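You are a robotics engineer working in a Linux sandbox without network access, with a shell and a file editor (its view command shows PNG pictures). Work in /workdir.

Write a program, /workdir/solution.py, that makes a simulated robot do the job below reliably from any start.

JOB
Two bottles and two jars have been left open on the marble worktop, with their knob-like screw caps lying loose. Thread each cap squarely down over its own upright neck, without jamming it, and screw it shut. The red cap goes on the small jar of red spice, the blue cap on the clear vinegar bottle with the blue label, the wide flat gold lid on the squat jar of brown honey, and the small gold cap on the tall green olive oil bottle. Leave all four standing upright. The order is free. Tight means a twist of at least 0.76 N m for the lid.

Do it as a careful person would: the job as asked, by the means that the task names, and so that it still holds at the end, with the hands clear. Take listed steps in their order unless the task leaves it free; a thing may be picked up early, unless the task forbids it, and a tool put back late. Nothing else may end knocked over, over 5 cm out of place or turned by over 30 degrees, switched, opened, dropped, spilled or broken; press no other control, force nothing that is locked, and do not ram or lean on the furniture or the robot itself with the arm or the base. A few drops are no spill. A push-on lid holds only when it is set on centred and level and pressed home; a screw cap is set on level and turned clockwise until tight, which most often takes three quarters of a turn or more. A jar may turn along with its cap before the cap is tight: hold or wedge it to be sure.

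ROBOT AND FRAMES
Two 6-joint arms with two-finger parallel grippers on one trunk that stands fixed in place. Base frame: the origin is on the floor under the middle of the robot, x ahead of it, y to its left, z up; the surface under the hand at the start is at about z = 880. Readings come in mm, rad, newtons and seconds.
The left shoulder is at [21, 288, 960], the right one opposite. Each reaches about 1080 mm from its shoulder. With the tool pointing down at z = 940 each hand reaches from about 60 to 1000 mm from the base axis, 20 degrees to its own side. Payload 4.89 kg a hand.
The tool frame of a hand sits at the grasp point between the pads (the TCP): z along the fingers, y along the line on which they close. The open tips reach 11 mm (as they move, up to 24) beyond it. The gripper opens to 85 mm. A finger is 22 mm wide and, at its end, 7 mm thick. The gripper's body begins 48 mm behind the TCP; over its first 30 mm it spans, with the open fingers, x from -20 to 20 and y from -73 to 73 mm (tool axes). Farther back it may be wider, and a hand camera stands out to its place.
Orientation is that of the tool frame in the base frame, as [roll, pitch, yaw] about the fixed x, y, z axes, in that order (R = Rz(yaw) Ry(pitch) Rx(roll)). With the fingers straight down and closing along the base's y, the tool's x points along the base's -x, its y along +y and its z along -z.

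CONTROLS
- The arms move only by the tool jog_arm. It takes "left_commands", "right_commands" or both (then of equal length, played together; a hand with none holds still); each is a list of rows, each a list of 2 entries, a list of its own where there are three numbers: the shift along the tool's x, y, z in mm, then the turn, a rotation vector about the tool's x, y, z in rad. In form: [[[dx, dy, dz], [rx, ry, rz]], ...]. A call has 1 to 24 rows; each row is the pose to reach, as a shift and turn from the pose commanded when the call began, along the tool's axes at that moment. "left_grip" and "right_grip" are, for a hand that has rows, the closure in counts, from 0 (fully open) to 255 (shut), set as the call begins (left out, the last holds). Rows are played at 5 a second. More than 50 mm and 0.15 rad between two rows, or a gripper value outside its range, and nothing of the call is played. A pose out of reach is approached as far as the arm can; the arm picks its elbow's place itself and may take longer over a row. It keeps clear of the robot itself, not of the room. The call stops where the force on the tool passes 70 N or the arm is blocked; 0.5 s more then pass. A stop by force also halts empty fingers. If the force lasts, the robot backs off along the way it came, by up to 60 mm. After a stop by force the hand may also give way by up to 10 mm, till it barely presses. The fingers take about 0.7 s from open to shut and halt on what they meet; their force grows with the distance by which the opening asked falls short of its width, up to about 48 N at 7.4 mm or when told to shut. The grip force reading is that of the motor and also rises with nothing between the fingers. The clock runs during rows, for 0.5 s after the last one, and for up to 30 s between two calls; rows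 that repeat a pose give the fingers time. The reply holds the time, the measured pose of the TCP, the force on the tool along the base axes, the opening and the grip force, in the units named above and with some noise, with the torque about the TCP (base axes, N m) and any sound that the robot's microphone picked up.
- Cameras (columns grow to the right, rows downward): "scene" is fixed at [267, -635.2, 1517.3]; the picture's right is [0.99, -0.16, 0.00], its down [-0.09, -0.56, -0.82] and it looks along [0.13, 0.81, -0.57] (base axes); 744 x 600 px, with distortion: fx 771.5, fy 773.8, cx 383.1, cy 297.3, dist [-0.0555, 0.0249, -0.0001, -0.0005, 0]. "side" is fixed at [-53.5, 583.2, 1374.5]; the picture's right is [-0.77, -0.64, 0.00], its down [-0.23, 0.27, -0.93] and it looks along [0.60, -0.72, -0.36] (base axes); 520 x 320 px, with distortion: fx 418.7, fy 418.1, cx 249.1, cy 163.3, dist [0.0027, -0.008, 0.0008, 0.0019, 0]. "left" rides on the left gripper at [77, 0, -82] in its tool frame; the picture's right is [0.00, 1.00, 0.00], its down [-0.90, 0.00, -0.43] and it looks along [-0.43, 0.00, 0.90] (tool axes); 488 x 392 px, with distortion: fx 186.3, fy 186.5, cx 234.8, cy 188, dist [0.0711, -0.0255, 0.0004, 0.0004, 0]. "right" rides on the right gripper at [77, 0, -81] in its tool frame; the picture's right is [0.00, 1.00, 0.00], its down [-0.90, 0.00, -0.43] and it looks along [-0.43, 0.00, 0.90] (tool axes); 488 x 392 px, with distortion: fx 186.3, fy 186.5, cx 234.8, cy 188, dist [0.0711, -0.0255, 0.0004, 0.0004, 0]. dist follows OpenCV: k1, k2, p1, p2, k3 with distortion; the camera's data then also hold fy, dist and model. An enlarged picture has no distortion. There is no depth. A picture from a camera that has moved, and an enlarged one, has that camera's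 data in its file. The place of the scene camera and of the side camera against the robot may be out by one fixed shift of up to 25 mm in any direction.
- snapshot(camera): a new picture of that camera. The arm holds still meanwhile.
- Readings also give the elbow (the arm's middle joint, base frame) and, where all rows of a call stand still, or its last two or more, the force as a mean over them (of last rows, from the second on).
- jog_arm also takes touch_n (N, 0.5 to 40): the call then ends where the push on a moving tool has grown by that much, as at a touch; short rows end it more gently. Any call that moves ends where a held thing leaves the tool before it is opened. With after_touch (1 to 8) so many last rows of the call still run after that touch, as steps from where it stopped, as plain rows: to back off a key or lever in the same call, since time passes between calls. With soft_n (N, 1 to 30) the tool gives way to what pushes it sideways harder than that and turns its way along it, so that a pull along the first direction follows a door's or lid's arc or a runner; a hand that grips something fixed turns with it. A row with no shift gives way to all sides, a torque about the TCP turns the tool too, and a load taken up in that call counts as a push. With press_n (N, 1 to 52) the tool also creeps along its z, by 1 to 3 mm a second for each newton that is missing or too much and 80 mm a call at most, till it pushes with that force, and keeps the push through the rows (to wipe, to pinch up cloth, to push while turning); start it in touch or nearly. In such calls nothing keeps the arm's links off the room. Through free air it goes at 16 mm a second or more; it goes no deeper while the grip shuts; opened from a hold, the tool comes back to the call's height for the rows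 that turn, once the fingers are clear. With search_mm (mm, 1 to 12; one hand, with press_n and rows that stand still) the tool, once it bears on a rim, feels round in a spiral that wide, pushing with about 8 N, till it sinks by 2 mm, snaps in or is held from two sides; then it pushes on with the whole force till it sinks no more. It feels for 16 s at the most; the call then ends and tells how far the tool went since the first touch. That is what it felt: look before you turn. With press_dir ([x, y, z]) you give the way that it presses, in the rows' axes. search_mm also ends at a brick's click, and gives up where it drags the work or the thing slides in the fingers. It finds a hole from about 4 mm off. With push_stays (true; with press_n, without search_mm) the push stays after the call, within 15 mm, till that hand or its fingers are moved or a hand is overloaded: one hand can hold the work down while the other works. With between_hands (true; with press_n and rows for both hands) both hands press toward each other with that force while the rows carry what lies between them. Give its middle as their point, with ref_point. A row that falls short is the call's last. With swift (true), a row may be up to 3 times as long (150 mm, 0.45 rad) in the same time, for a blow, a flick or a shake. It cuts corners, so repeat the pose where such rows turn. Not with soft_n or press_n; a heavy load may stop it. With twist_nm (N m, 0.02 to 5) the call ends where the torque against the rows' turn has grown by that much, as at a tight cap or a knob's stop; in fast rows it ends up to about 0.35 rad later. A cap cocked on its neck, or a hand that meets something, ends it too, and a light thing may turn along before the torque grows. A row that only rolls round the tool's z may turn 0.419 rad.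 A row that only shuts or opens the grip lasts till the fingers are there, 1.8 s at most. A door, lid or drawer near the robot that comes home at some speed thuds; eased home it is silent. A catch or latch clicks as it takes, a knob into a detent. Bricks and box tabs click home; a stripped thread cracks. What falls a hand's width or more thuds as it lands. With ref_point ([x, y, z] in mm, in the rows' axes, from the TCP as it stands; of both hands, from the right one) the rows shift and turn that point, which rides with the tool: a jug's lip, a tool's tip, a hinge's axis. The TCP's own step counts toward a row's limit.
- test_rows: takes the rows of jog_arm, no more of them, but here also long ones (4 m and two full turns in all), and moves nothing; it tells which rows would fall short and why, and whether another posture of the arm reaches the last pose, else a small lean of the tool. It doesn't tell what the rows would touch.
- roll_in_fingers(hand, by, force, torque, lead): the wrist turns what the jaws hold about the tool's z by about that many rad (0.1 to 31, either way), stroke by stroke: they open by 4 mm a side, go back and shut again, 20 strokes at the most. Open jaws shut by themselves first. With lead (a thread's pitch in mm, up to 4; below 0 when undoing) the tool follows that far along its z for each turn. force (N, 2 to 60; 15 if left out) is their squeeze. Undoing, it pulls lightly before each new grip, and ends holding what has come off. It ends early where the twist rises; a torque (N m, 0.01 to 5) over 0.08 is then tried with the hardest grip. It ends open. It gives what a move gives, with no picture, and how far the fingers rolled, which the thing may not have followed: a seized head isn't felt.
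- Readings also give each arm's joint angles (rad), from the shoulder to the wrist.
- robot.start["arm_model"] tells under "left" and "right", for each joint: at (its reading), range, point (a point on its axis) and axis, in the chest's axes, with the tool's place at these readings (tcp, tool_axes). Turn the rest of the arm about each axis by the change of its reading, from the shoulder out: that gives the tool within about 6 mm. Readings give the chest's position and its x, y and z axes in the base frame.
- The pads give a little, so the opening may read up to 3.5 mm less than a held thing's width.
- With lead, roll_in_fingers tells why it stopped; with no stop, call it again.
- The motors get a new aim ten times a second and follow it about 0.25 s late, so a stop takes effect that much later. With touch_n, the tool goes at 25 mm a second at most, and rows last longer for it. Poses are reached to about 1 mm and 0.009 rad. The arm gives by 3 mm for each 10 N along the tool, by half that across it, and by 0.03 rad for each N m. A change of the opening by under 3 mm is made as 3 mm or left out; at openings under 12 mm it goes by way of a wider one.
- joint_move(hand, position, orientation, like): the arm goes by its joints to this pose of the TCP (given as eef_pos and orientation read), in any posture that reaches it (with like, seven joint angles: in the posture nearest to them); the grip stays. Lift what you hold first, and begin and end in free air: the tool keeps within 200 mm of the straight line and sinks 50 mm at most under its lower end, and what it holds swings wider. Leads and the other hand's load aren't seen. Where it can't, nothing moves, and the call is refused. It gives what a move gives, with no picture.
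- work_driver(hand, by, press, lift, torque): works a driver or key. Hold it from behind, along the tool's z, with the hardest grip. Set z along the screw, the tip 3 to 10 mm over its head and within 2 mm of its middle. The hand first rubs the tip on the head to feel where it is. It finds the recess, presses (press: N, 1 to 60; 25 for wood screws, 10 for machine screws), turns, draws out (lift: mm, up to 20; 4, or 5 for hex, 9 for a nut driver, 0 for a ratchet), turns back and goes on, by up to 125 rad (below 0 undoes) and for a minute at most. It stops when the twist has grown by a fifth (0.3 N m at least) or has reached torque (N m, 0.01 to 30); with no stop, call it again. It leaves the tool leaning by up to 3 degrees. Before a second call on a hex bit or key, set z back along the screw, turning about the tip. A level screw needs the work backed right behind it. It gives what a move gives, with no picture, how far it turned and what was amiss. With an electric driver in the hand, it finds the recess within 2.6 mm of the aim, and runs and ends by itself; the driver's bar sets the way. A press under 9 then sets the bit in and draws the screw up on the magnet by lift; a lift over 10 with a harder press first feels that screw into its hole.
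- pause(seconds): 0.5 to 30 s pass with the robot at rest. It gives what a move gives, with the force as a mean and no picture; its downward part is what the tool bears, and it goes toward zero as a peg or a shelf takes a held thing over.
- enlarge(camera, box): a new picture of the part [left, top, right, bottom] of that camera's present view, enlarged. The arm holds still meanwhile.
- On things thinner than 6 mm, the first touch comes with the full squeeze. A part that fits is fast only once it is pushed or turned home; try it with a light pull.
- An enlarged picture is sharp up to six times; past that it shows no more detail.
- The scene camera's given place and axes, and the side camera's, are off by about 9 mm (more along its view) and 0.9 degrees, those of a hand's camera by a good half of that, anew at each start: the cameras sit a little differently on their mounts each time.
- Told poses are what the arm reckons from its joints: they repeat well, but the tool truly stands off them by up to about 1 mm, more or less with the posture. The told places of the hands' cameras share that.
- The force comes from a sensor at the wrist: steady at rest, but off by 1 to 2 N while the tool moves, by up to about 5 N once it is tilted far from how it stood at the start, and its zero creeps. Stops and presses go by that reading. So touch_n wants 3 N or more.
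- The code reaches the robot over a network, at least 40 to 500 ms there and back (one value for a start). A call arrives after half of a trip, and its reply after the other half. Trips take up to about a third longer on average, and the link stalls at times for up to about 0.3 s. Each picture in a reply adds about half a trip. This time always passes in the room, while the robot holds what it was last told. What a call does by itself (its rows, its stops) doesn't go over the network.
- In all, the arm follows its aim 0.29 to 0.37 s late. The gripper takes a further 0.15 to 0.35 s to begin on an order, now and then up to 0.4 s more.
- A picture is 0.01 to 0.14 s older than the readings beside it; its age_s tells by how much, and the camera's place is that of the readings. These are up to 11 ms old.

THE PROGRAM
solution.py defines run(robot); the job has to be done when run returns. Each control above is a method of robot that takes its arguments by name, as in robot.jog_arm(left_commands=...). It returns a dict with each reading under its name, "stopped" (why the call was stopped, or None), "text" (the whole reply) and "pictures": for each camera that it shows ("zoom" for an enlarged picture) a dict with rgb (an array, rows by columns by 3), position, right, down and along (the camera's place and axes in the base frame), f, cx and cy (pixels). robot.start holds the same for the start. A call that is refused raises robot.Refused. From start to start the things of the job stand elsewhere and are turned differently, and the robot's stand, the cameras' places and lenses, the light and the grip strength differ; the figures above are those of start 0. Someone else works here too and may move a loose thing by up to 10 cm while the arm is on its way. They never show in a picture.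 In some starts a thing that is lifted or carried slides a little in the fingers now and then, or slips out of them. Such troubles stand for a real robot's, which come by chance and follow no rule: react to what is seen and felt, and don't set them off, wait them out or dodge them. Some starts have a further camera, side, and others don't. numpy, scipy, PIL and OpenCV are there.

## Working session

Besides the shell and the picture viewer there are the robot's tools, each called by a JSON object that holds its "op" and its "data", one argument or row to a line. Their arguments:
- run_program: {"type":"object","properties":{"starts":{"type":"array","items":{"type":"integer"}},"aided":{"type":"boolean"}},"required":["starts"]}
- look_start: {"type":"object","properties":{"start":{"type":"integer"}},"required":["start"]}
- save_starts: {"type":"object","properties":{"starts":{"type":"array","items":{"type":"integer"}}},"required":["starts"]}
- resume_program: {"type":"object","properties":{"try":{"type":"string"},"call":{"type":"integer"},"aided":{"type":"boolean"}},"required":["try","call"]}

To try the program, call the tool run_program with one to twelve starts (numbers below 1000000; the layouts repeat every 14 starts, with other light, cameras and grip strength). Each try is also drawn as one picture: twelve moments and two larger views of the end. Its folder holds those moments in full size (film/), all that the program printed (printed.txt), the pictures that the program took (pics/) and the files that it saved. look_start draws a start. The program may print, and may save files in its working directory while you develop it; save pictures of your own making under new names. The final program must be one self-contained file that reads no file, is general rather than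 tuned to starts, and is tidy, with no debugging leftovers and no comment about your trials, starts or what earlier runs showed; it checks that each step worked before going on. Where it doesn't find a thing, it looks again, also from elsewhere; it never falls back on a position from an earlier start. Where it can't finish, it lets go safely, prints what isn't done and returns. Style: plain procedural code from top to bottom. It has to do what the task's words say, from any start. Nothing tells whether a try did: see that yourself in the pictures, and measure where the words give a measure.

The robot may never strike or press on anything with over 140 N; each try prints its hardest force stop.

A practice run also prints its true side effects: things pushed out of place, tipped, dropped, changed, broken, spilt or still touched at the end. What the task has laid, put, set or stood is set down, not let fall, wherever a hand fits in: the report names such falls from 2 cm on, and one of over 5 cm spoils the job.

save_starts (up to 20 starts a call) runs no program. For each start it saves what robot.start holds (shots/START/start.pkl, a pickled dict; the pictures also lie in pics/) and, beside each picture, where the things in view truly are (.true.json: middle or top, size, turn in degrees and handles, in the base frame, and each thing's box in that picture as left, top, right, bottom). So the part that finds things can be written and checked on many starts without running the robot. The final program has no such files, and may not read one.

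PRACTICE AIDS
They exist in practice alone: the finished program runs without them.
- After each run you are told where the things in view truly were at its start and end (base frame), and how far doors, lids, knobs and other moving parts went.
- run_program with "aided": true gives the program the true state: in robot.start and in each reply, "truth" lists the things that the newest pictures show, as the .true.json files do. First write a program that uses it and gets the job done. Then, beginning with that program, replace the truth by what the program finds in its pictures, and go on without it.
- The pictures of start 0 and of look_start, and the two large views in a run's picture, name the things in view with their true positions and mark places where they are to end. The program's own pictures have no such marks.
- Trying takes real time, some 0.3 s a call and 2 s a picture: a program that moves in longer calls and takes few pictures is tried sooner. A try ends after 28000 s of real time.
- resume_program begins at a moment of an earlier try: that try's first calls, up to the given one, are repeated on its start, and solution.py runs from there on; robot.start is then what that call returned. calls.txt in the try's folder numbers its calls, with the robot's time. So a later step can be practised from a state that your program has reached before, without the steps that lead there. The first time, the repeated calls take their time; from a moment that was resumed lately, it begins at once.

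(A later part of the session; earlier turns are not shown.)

View /workdir/dev/m_a.png

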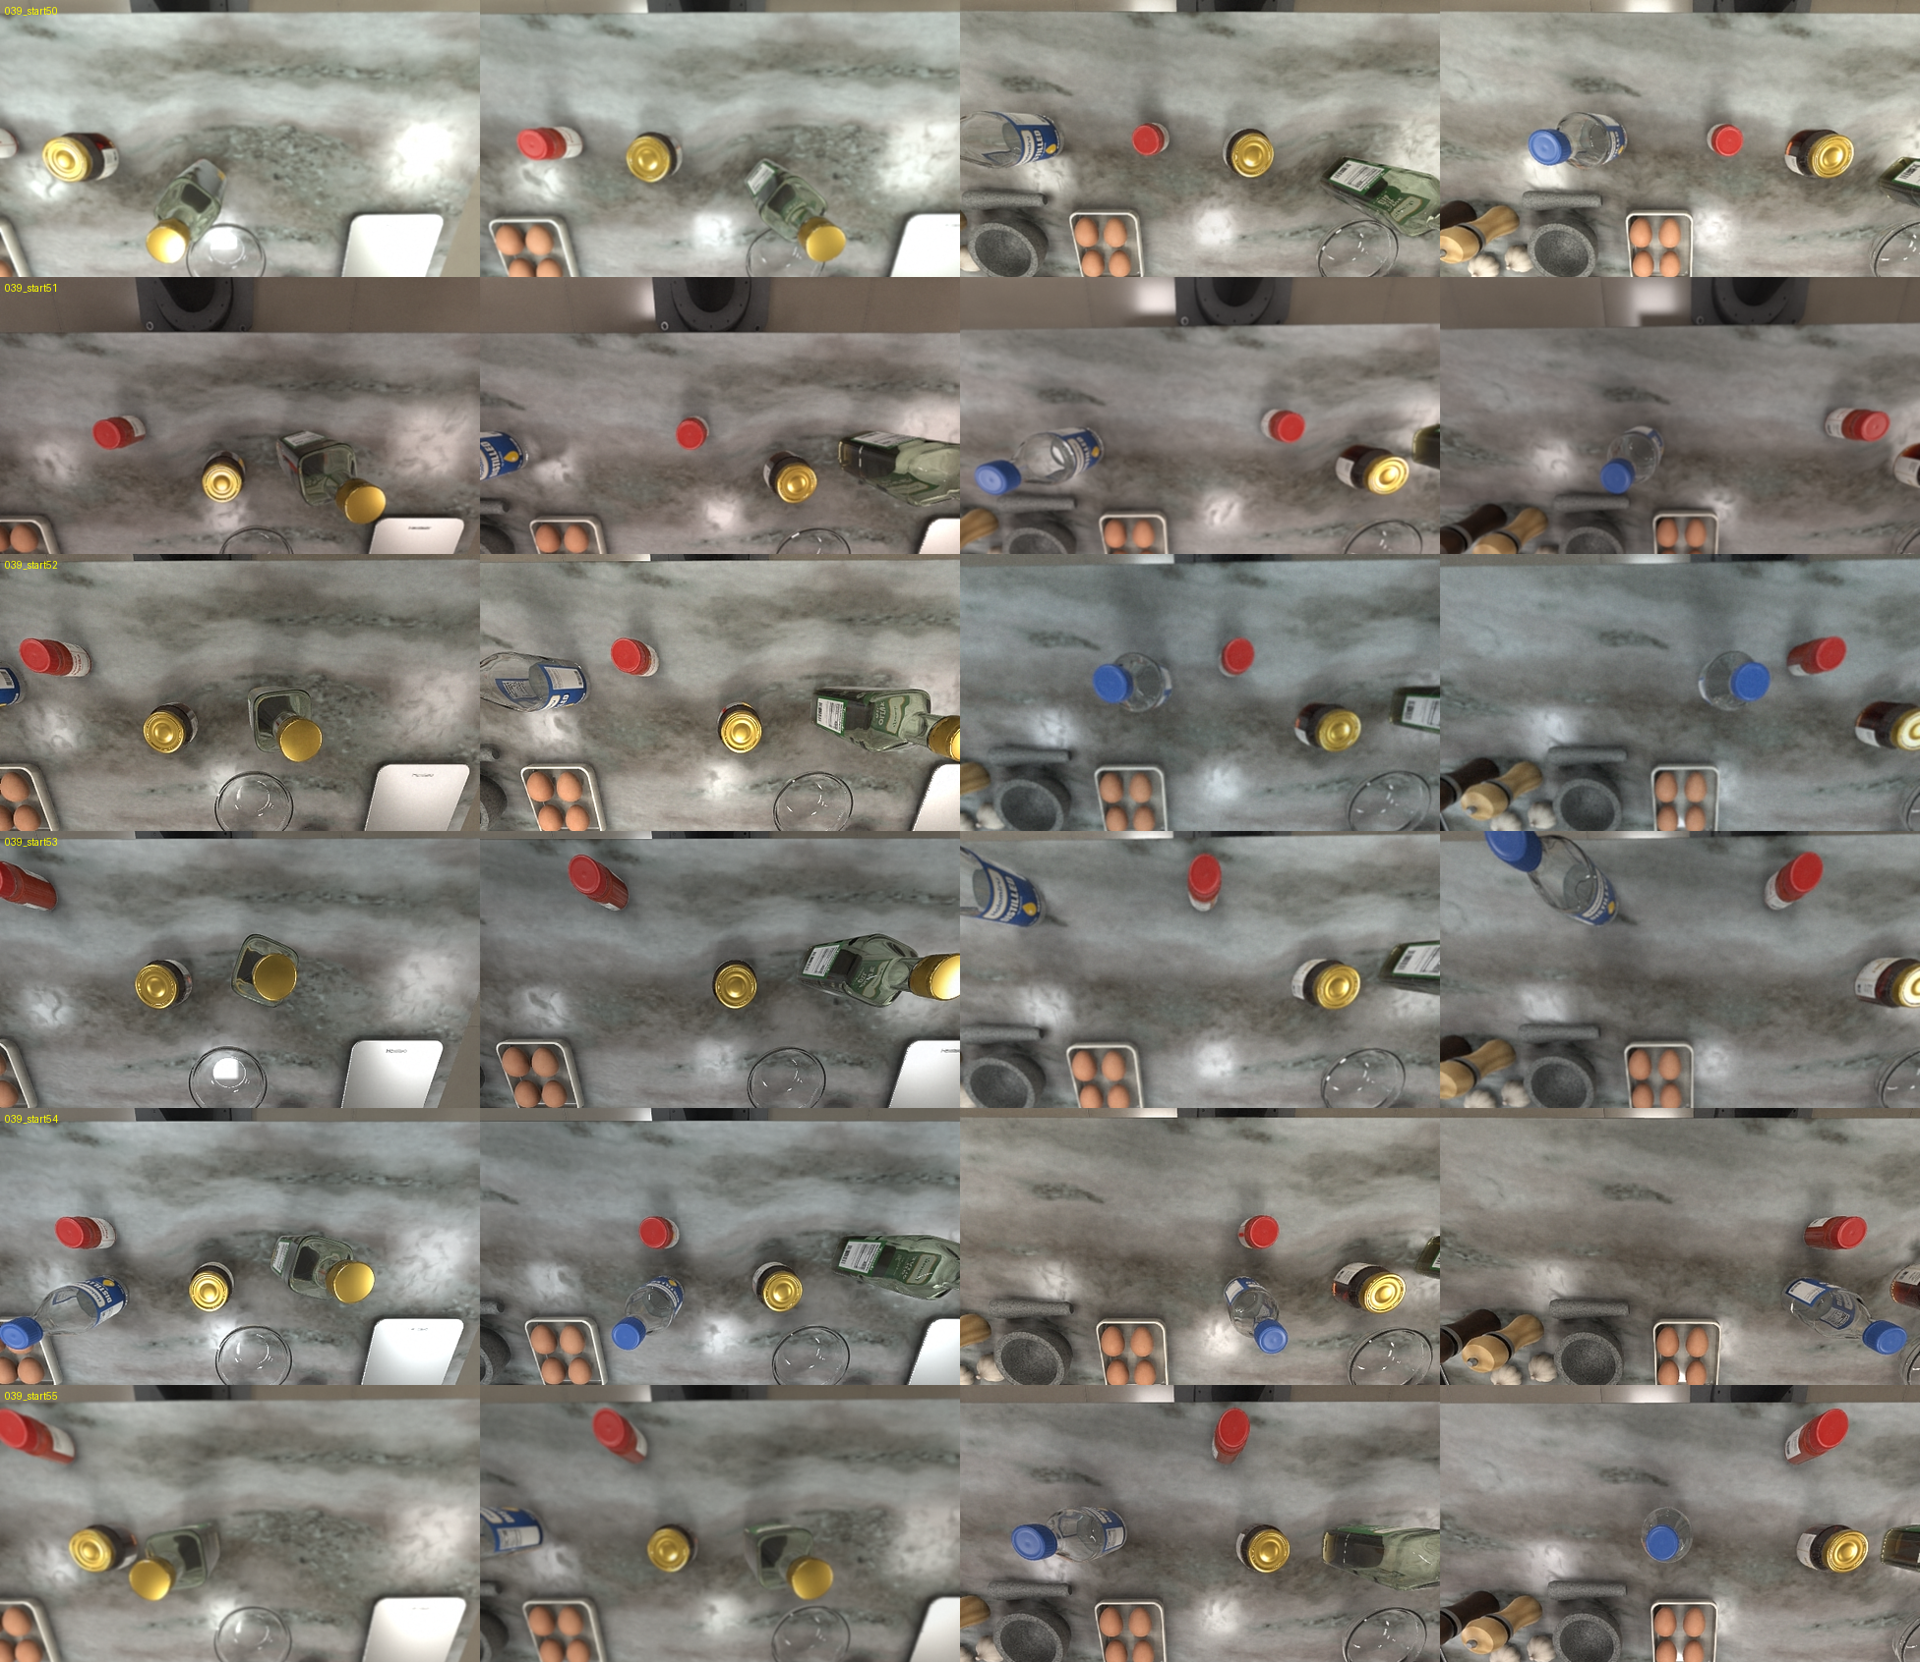

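View /workdir/dev/m_b.png

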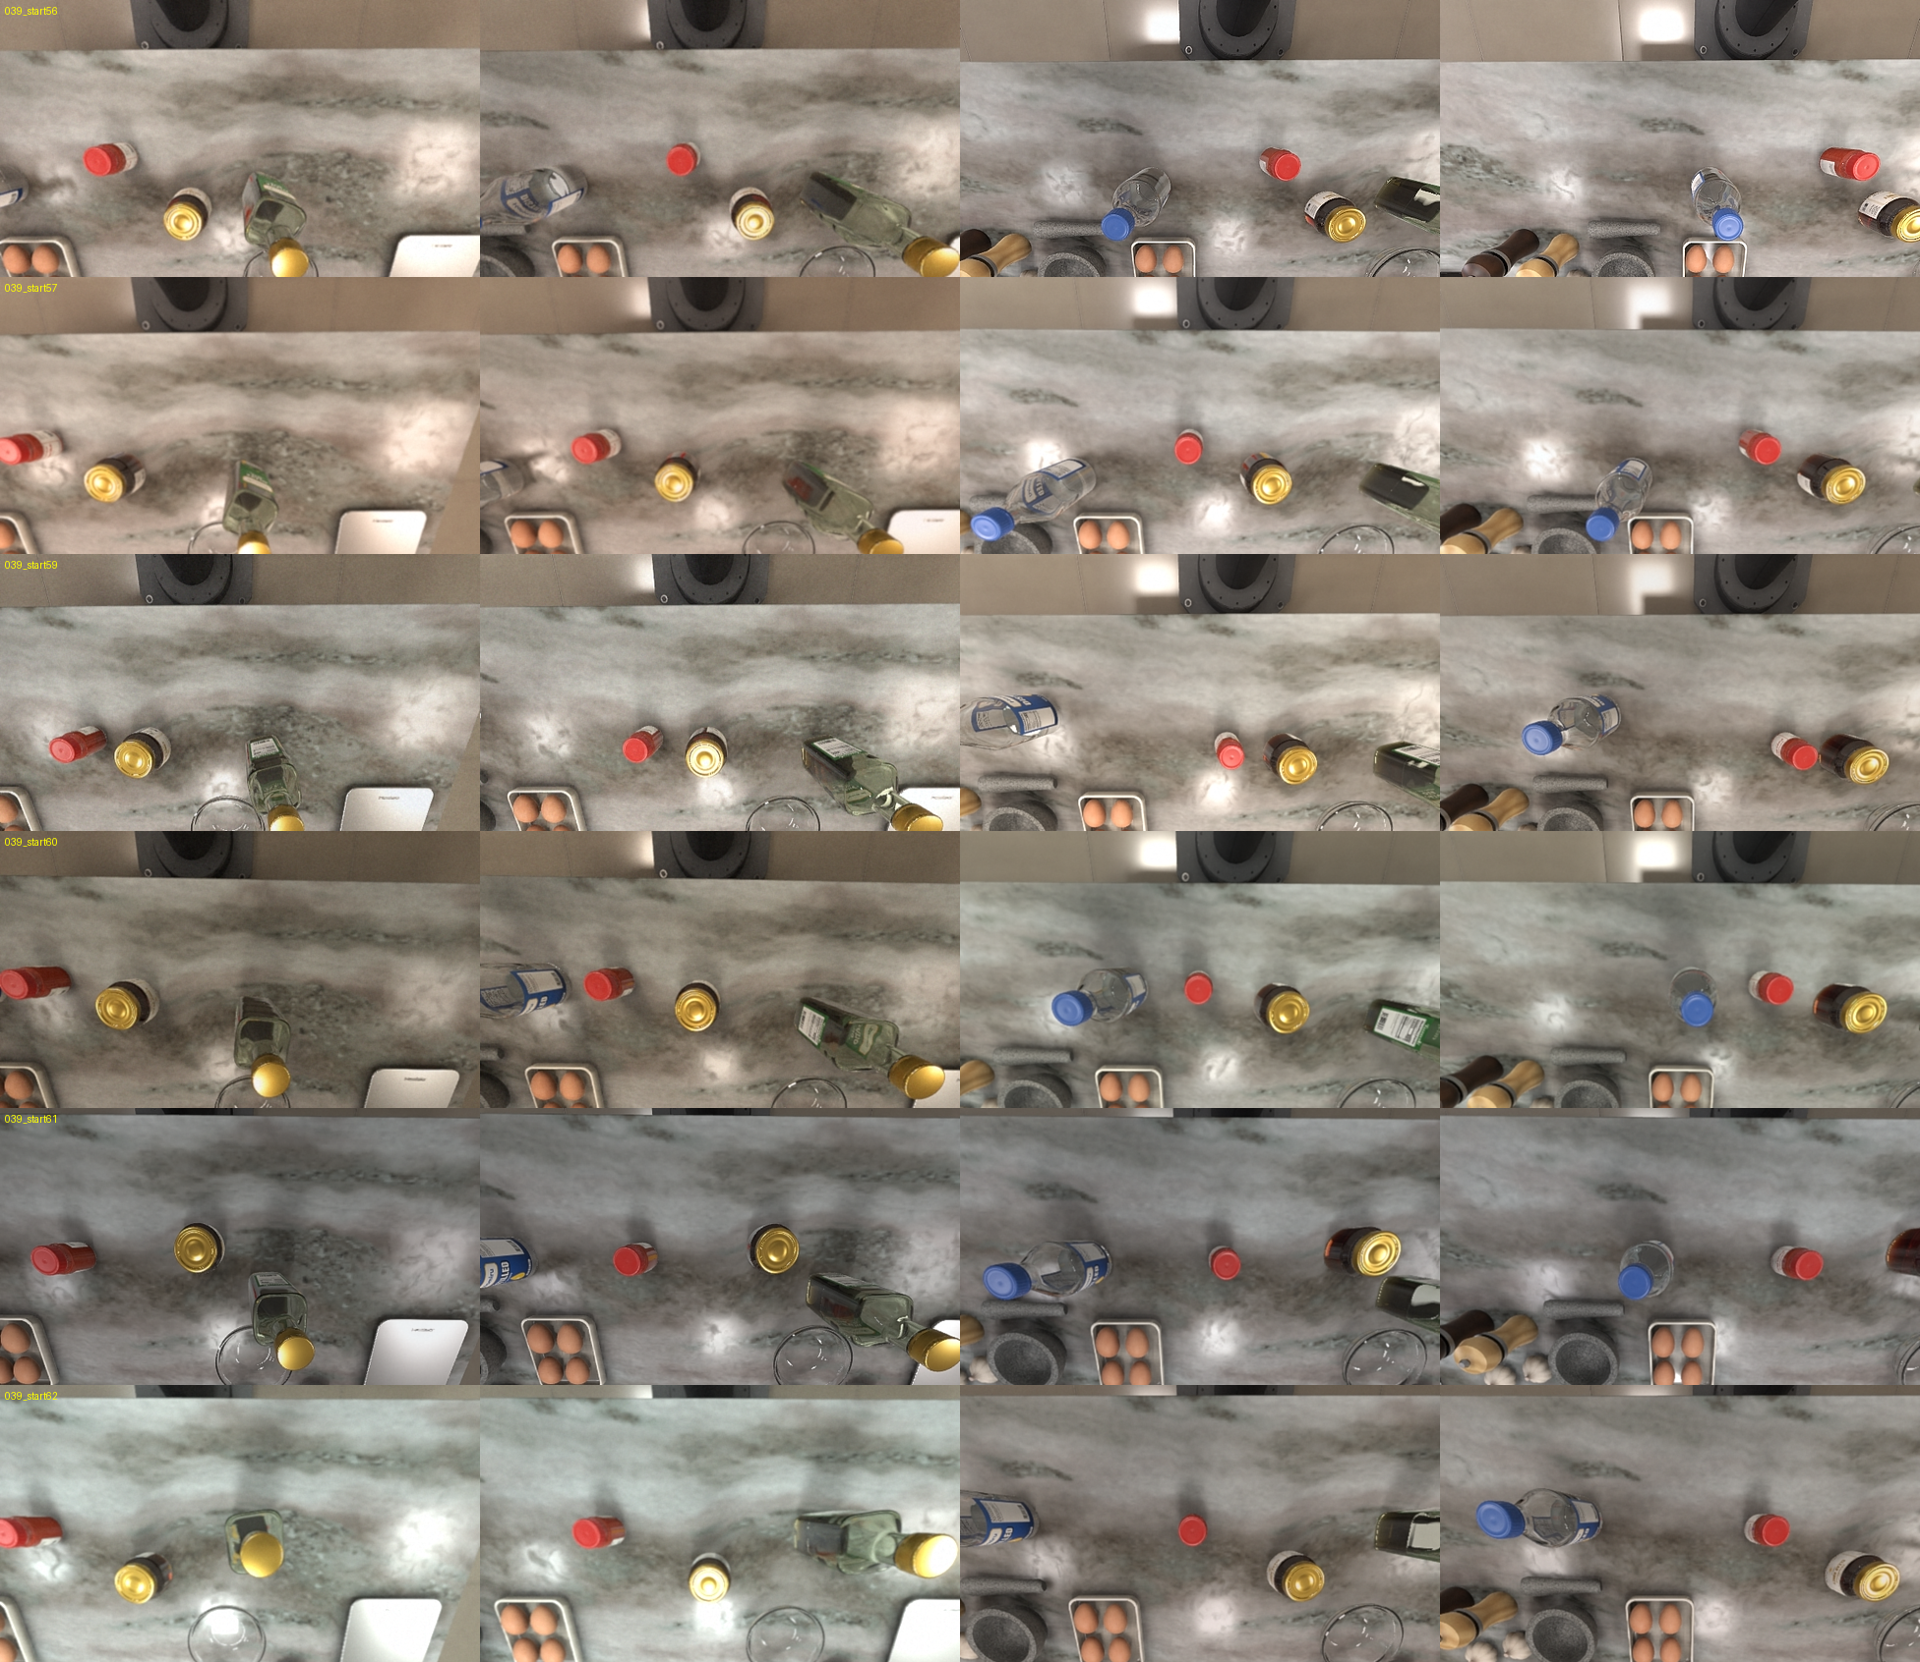

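View /workdir/dev/m_e.png

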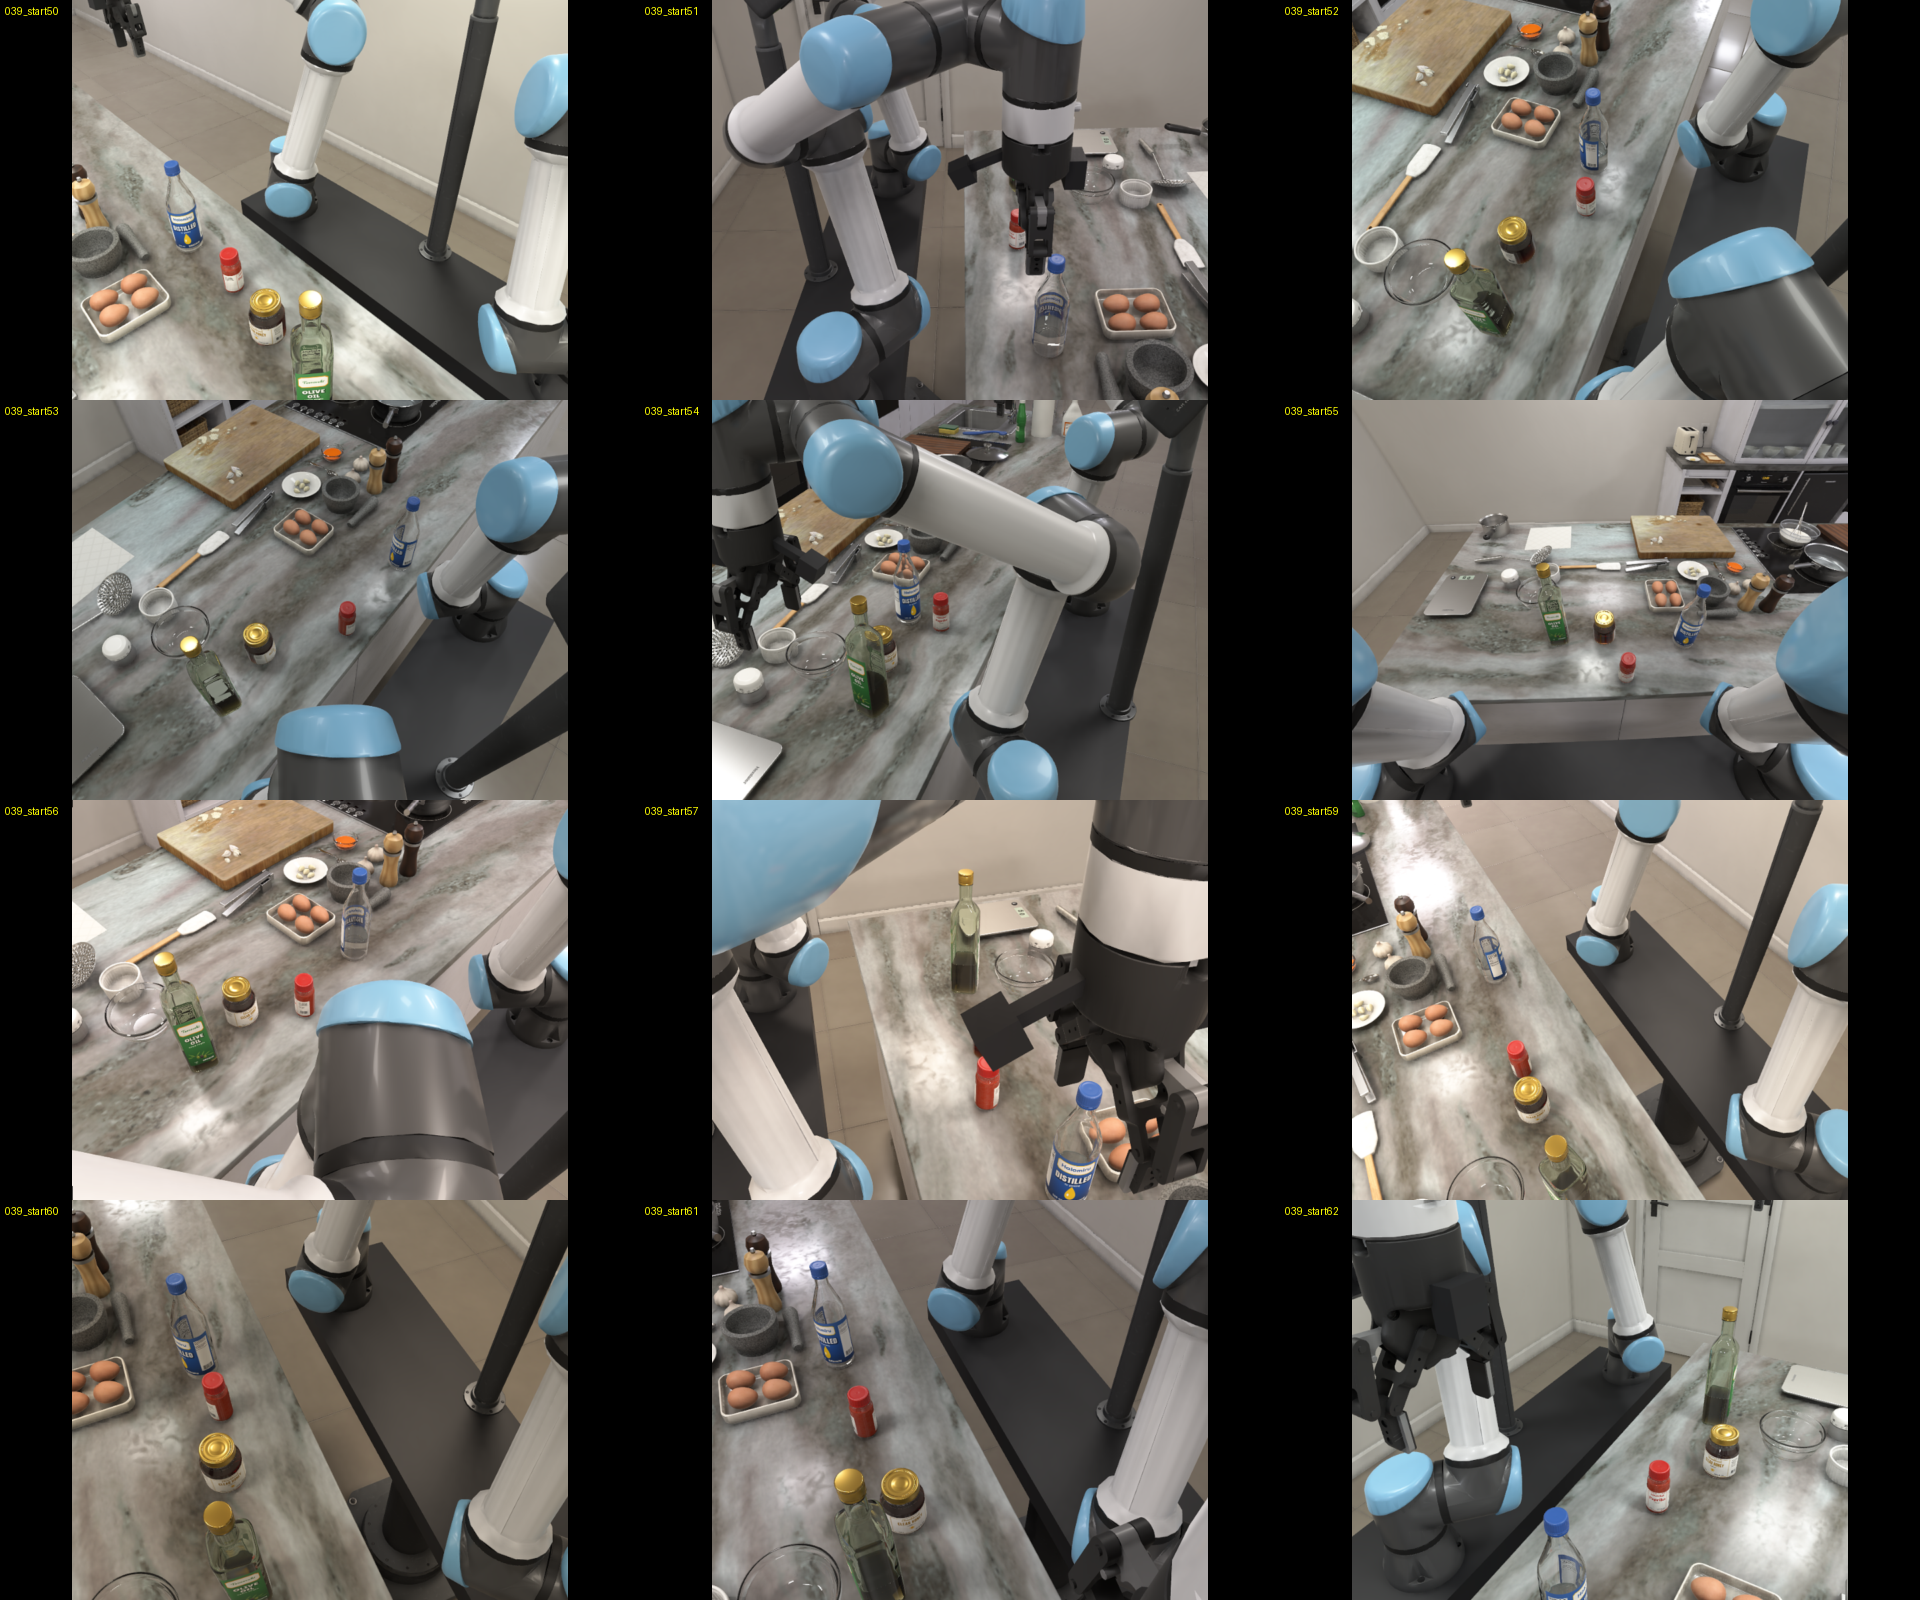

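```bash
cd /workdir; for d in runs/039_*; do echo "== $d"; cat $d/printed.txt; done; grep -nE "open\(|pickle|truth|imwrite|\.save\(" solution.py
```

```text
== runs/039_start50
The blue cap is tight on the vinegar bottle, with a twist of 0.82 N m.
The red cap is tight on the spice jar, with a twist of 0.82 N m.
The small gold cap is tight on the oil bottle, with a twist of 0.82 N m.
The gold lid is tight on the honey jar, with a twist of 1.10 N m.
== runs/039_start51
The blue cap is tight on the vinegar bottle, with a twist of 0.82 N m.
The red cap is tight on the spice jar, with a twist of 0.82 N m.
The small gold cap is tight on the oil bottle, with a twist of 0.82 N m.
The gold lid is tight on the honey jar, with a twist of 1.10 N m.
== runs/039_start52
The blue cap is tight on the vinegar bottle, with a twist of 0.82 N m.
The red cap is tight on the spice jar, with a twist of 0.82 N m.
The small gold cap is tight on the oil bottle, with a twist of 0.79 N m.
The gold lid is tight on the honey jar, with a twist of 1.10 N m.
== runs/039_start53
The blue cap is tight on the vinegar bottle, with a twist of 0.82 N m.
The red cap is tight on the spice jar, with a twist of 0.82 N m.
The small gold cap is tight on the oil bottle, with a twist of 0.82 N m.
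The gold lid is tight on the honey jar, with a twist of 1.10 N m.
== runs/039_start54
The blue cap is tight on the vinegar bottle, with a twist of 0.82 N m.
The red cap is tight on the spice jar, with a twist of 0.82 N m.
The small gold cap is tight on the oil bottle, with a twist of 0.82 N m.
The gold lid is tight on the honey jar, with a twist of 1.10 N m.
== runs/039_start55
The blue cap is tight on the vinegar bottle, with a twist of 0.82 N m.
The red cap is tight on the spice jar, with a twist of 0.82 N m.
The small gold cap is tight on the oil bottle, with a twist of 0.82 N m.
The gold lid is tight on the honey jar, with a twist of 1.10 N m.
== runs/039_start56
The blue cap is tight on the vinegar bottle, with a twist of 0.82 N m.
The red cap is tight on the spice jar, with a twist of 0.82 N m.
The small gold cap is tight on the oil bottle, with a twist of 0.82 N m.
The gold lid is tight on the honey jar, with a twist of 1.10 N m.
== runs/039_start57
The blue cap is tight on the vinegar bottle, with a twist of 0.82 N m.
The red cap is tight on the spice jar, with a twist of 0.82 N m.
The small gold cap is tight on the oil bottle, with a twist of 0.82 N m.
The gold lid is tight on the honey jar, with a twist of 1.10 N m.
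== runs/039_start59
The blue cap is tight on the vinegar bottle, with a twist of 0.82 N m.
The red cap is tight on the spice jar, with a twist of 0.82 N m.
The small gold cap is tight on the oil bottle, with a twist of 0.82 N m.
The gold lid is tight on the honey jar, with a twist of 1.10 N m.
== runs/039_start60
The blue cap is tight on the vinegar bottle, with a twist of 0.82 N m.
The red cap is tight on the spice jar, with a twist of 0.82 N m.
The small gold cap is tight on the oil bottle, with a twist of 0.82 N m.
The gold lid is tight on the honey jar, with a twist of 1.10 N m.
== runs/039_start61
The blue cap is tight on the vinegar bottle, with a twist of 0.82 N m.
The red cap is tight on the spice jar, with a twist of 0.82 N m.
The small gold cap is tight on the oil bottle, with a twist of 0.65 N m.
The gold lid is tight on the honey jar, with a twist of 1.10 N m.
== runs/039_start62
The blue cap is tight on the vinegar bottle, with a twist of 0.82 N m.
The red cap is tight on the spice jar, with a twist of 0.82 N m.
The small gold cap is tight on the oil bottle, with a twist of 0.82 N m.
The gold lid is tight on the honey jar, with a twist of 1.10 N m.
```

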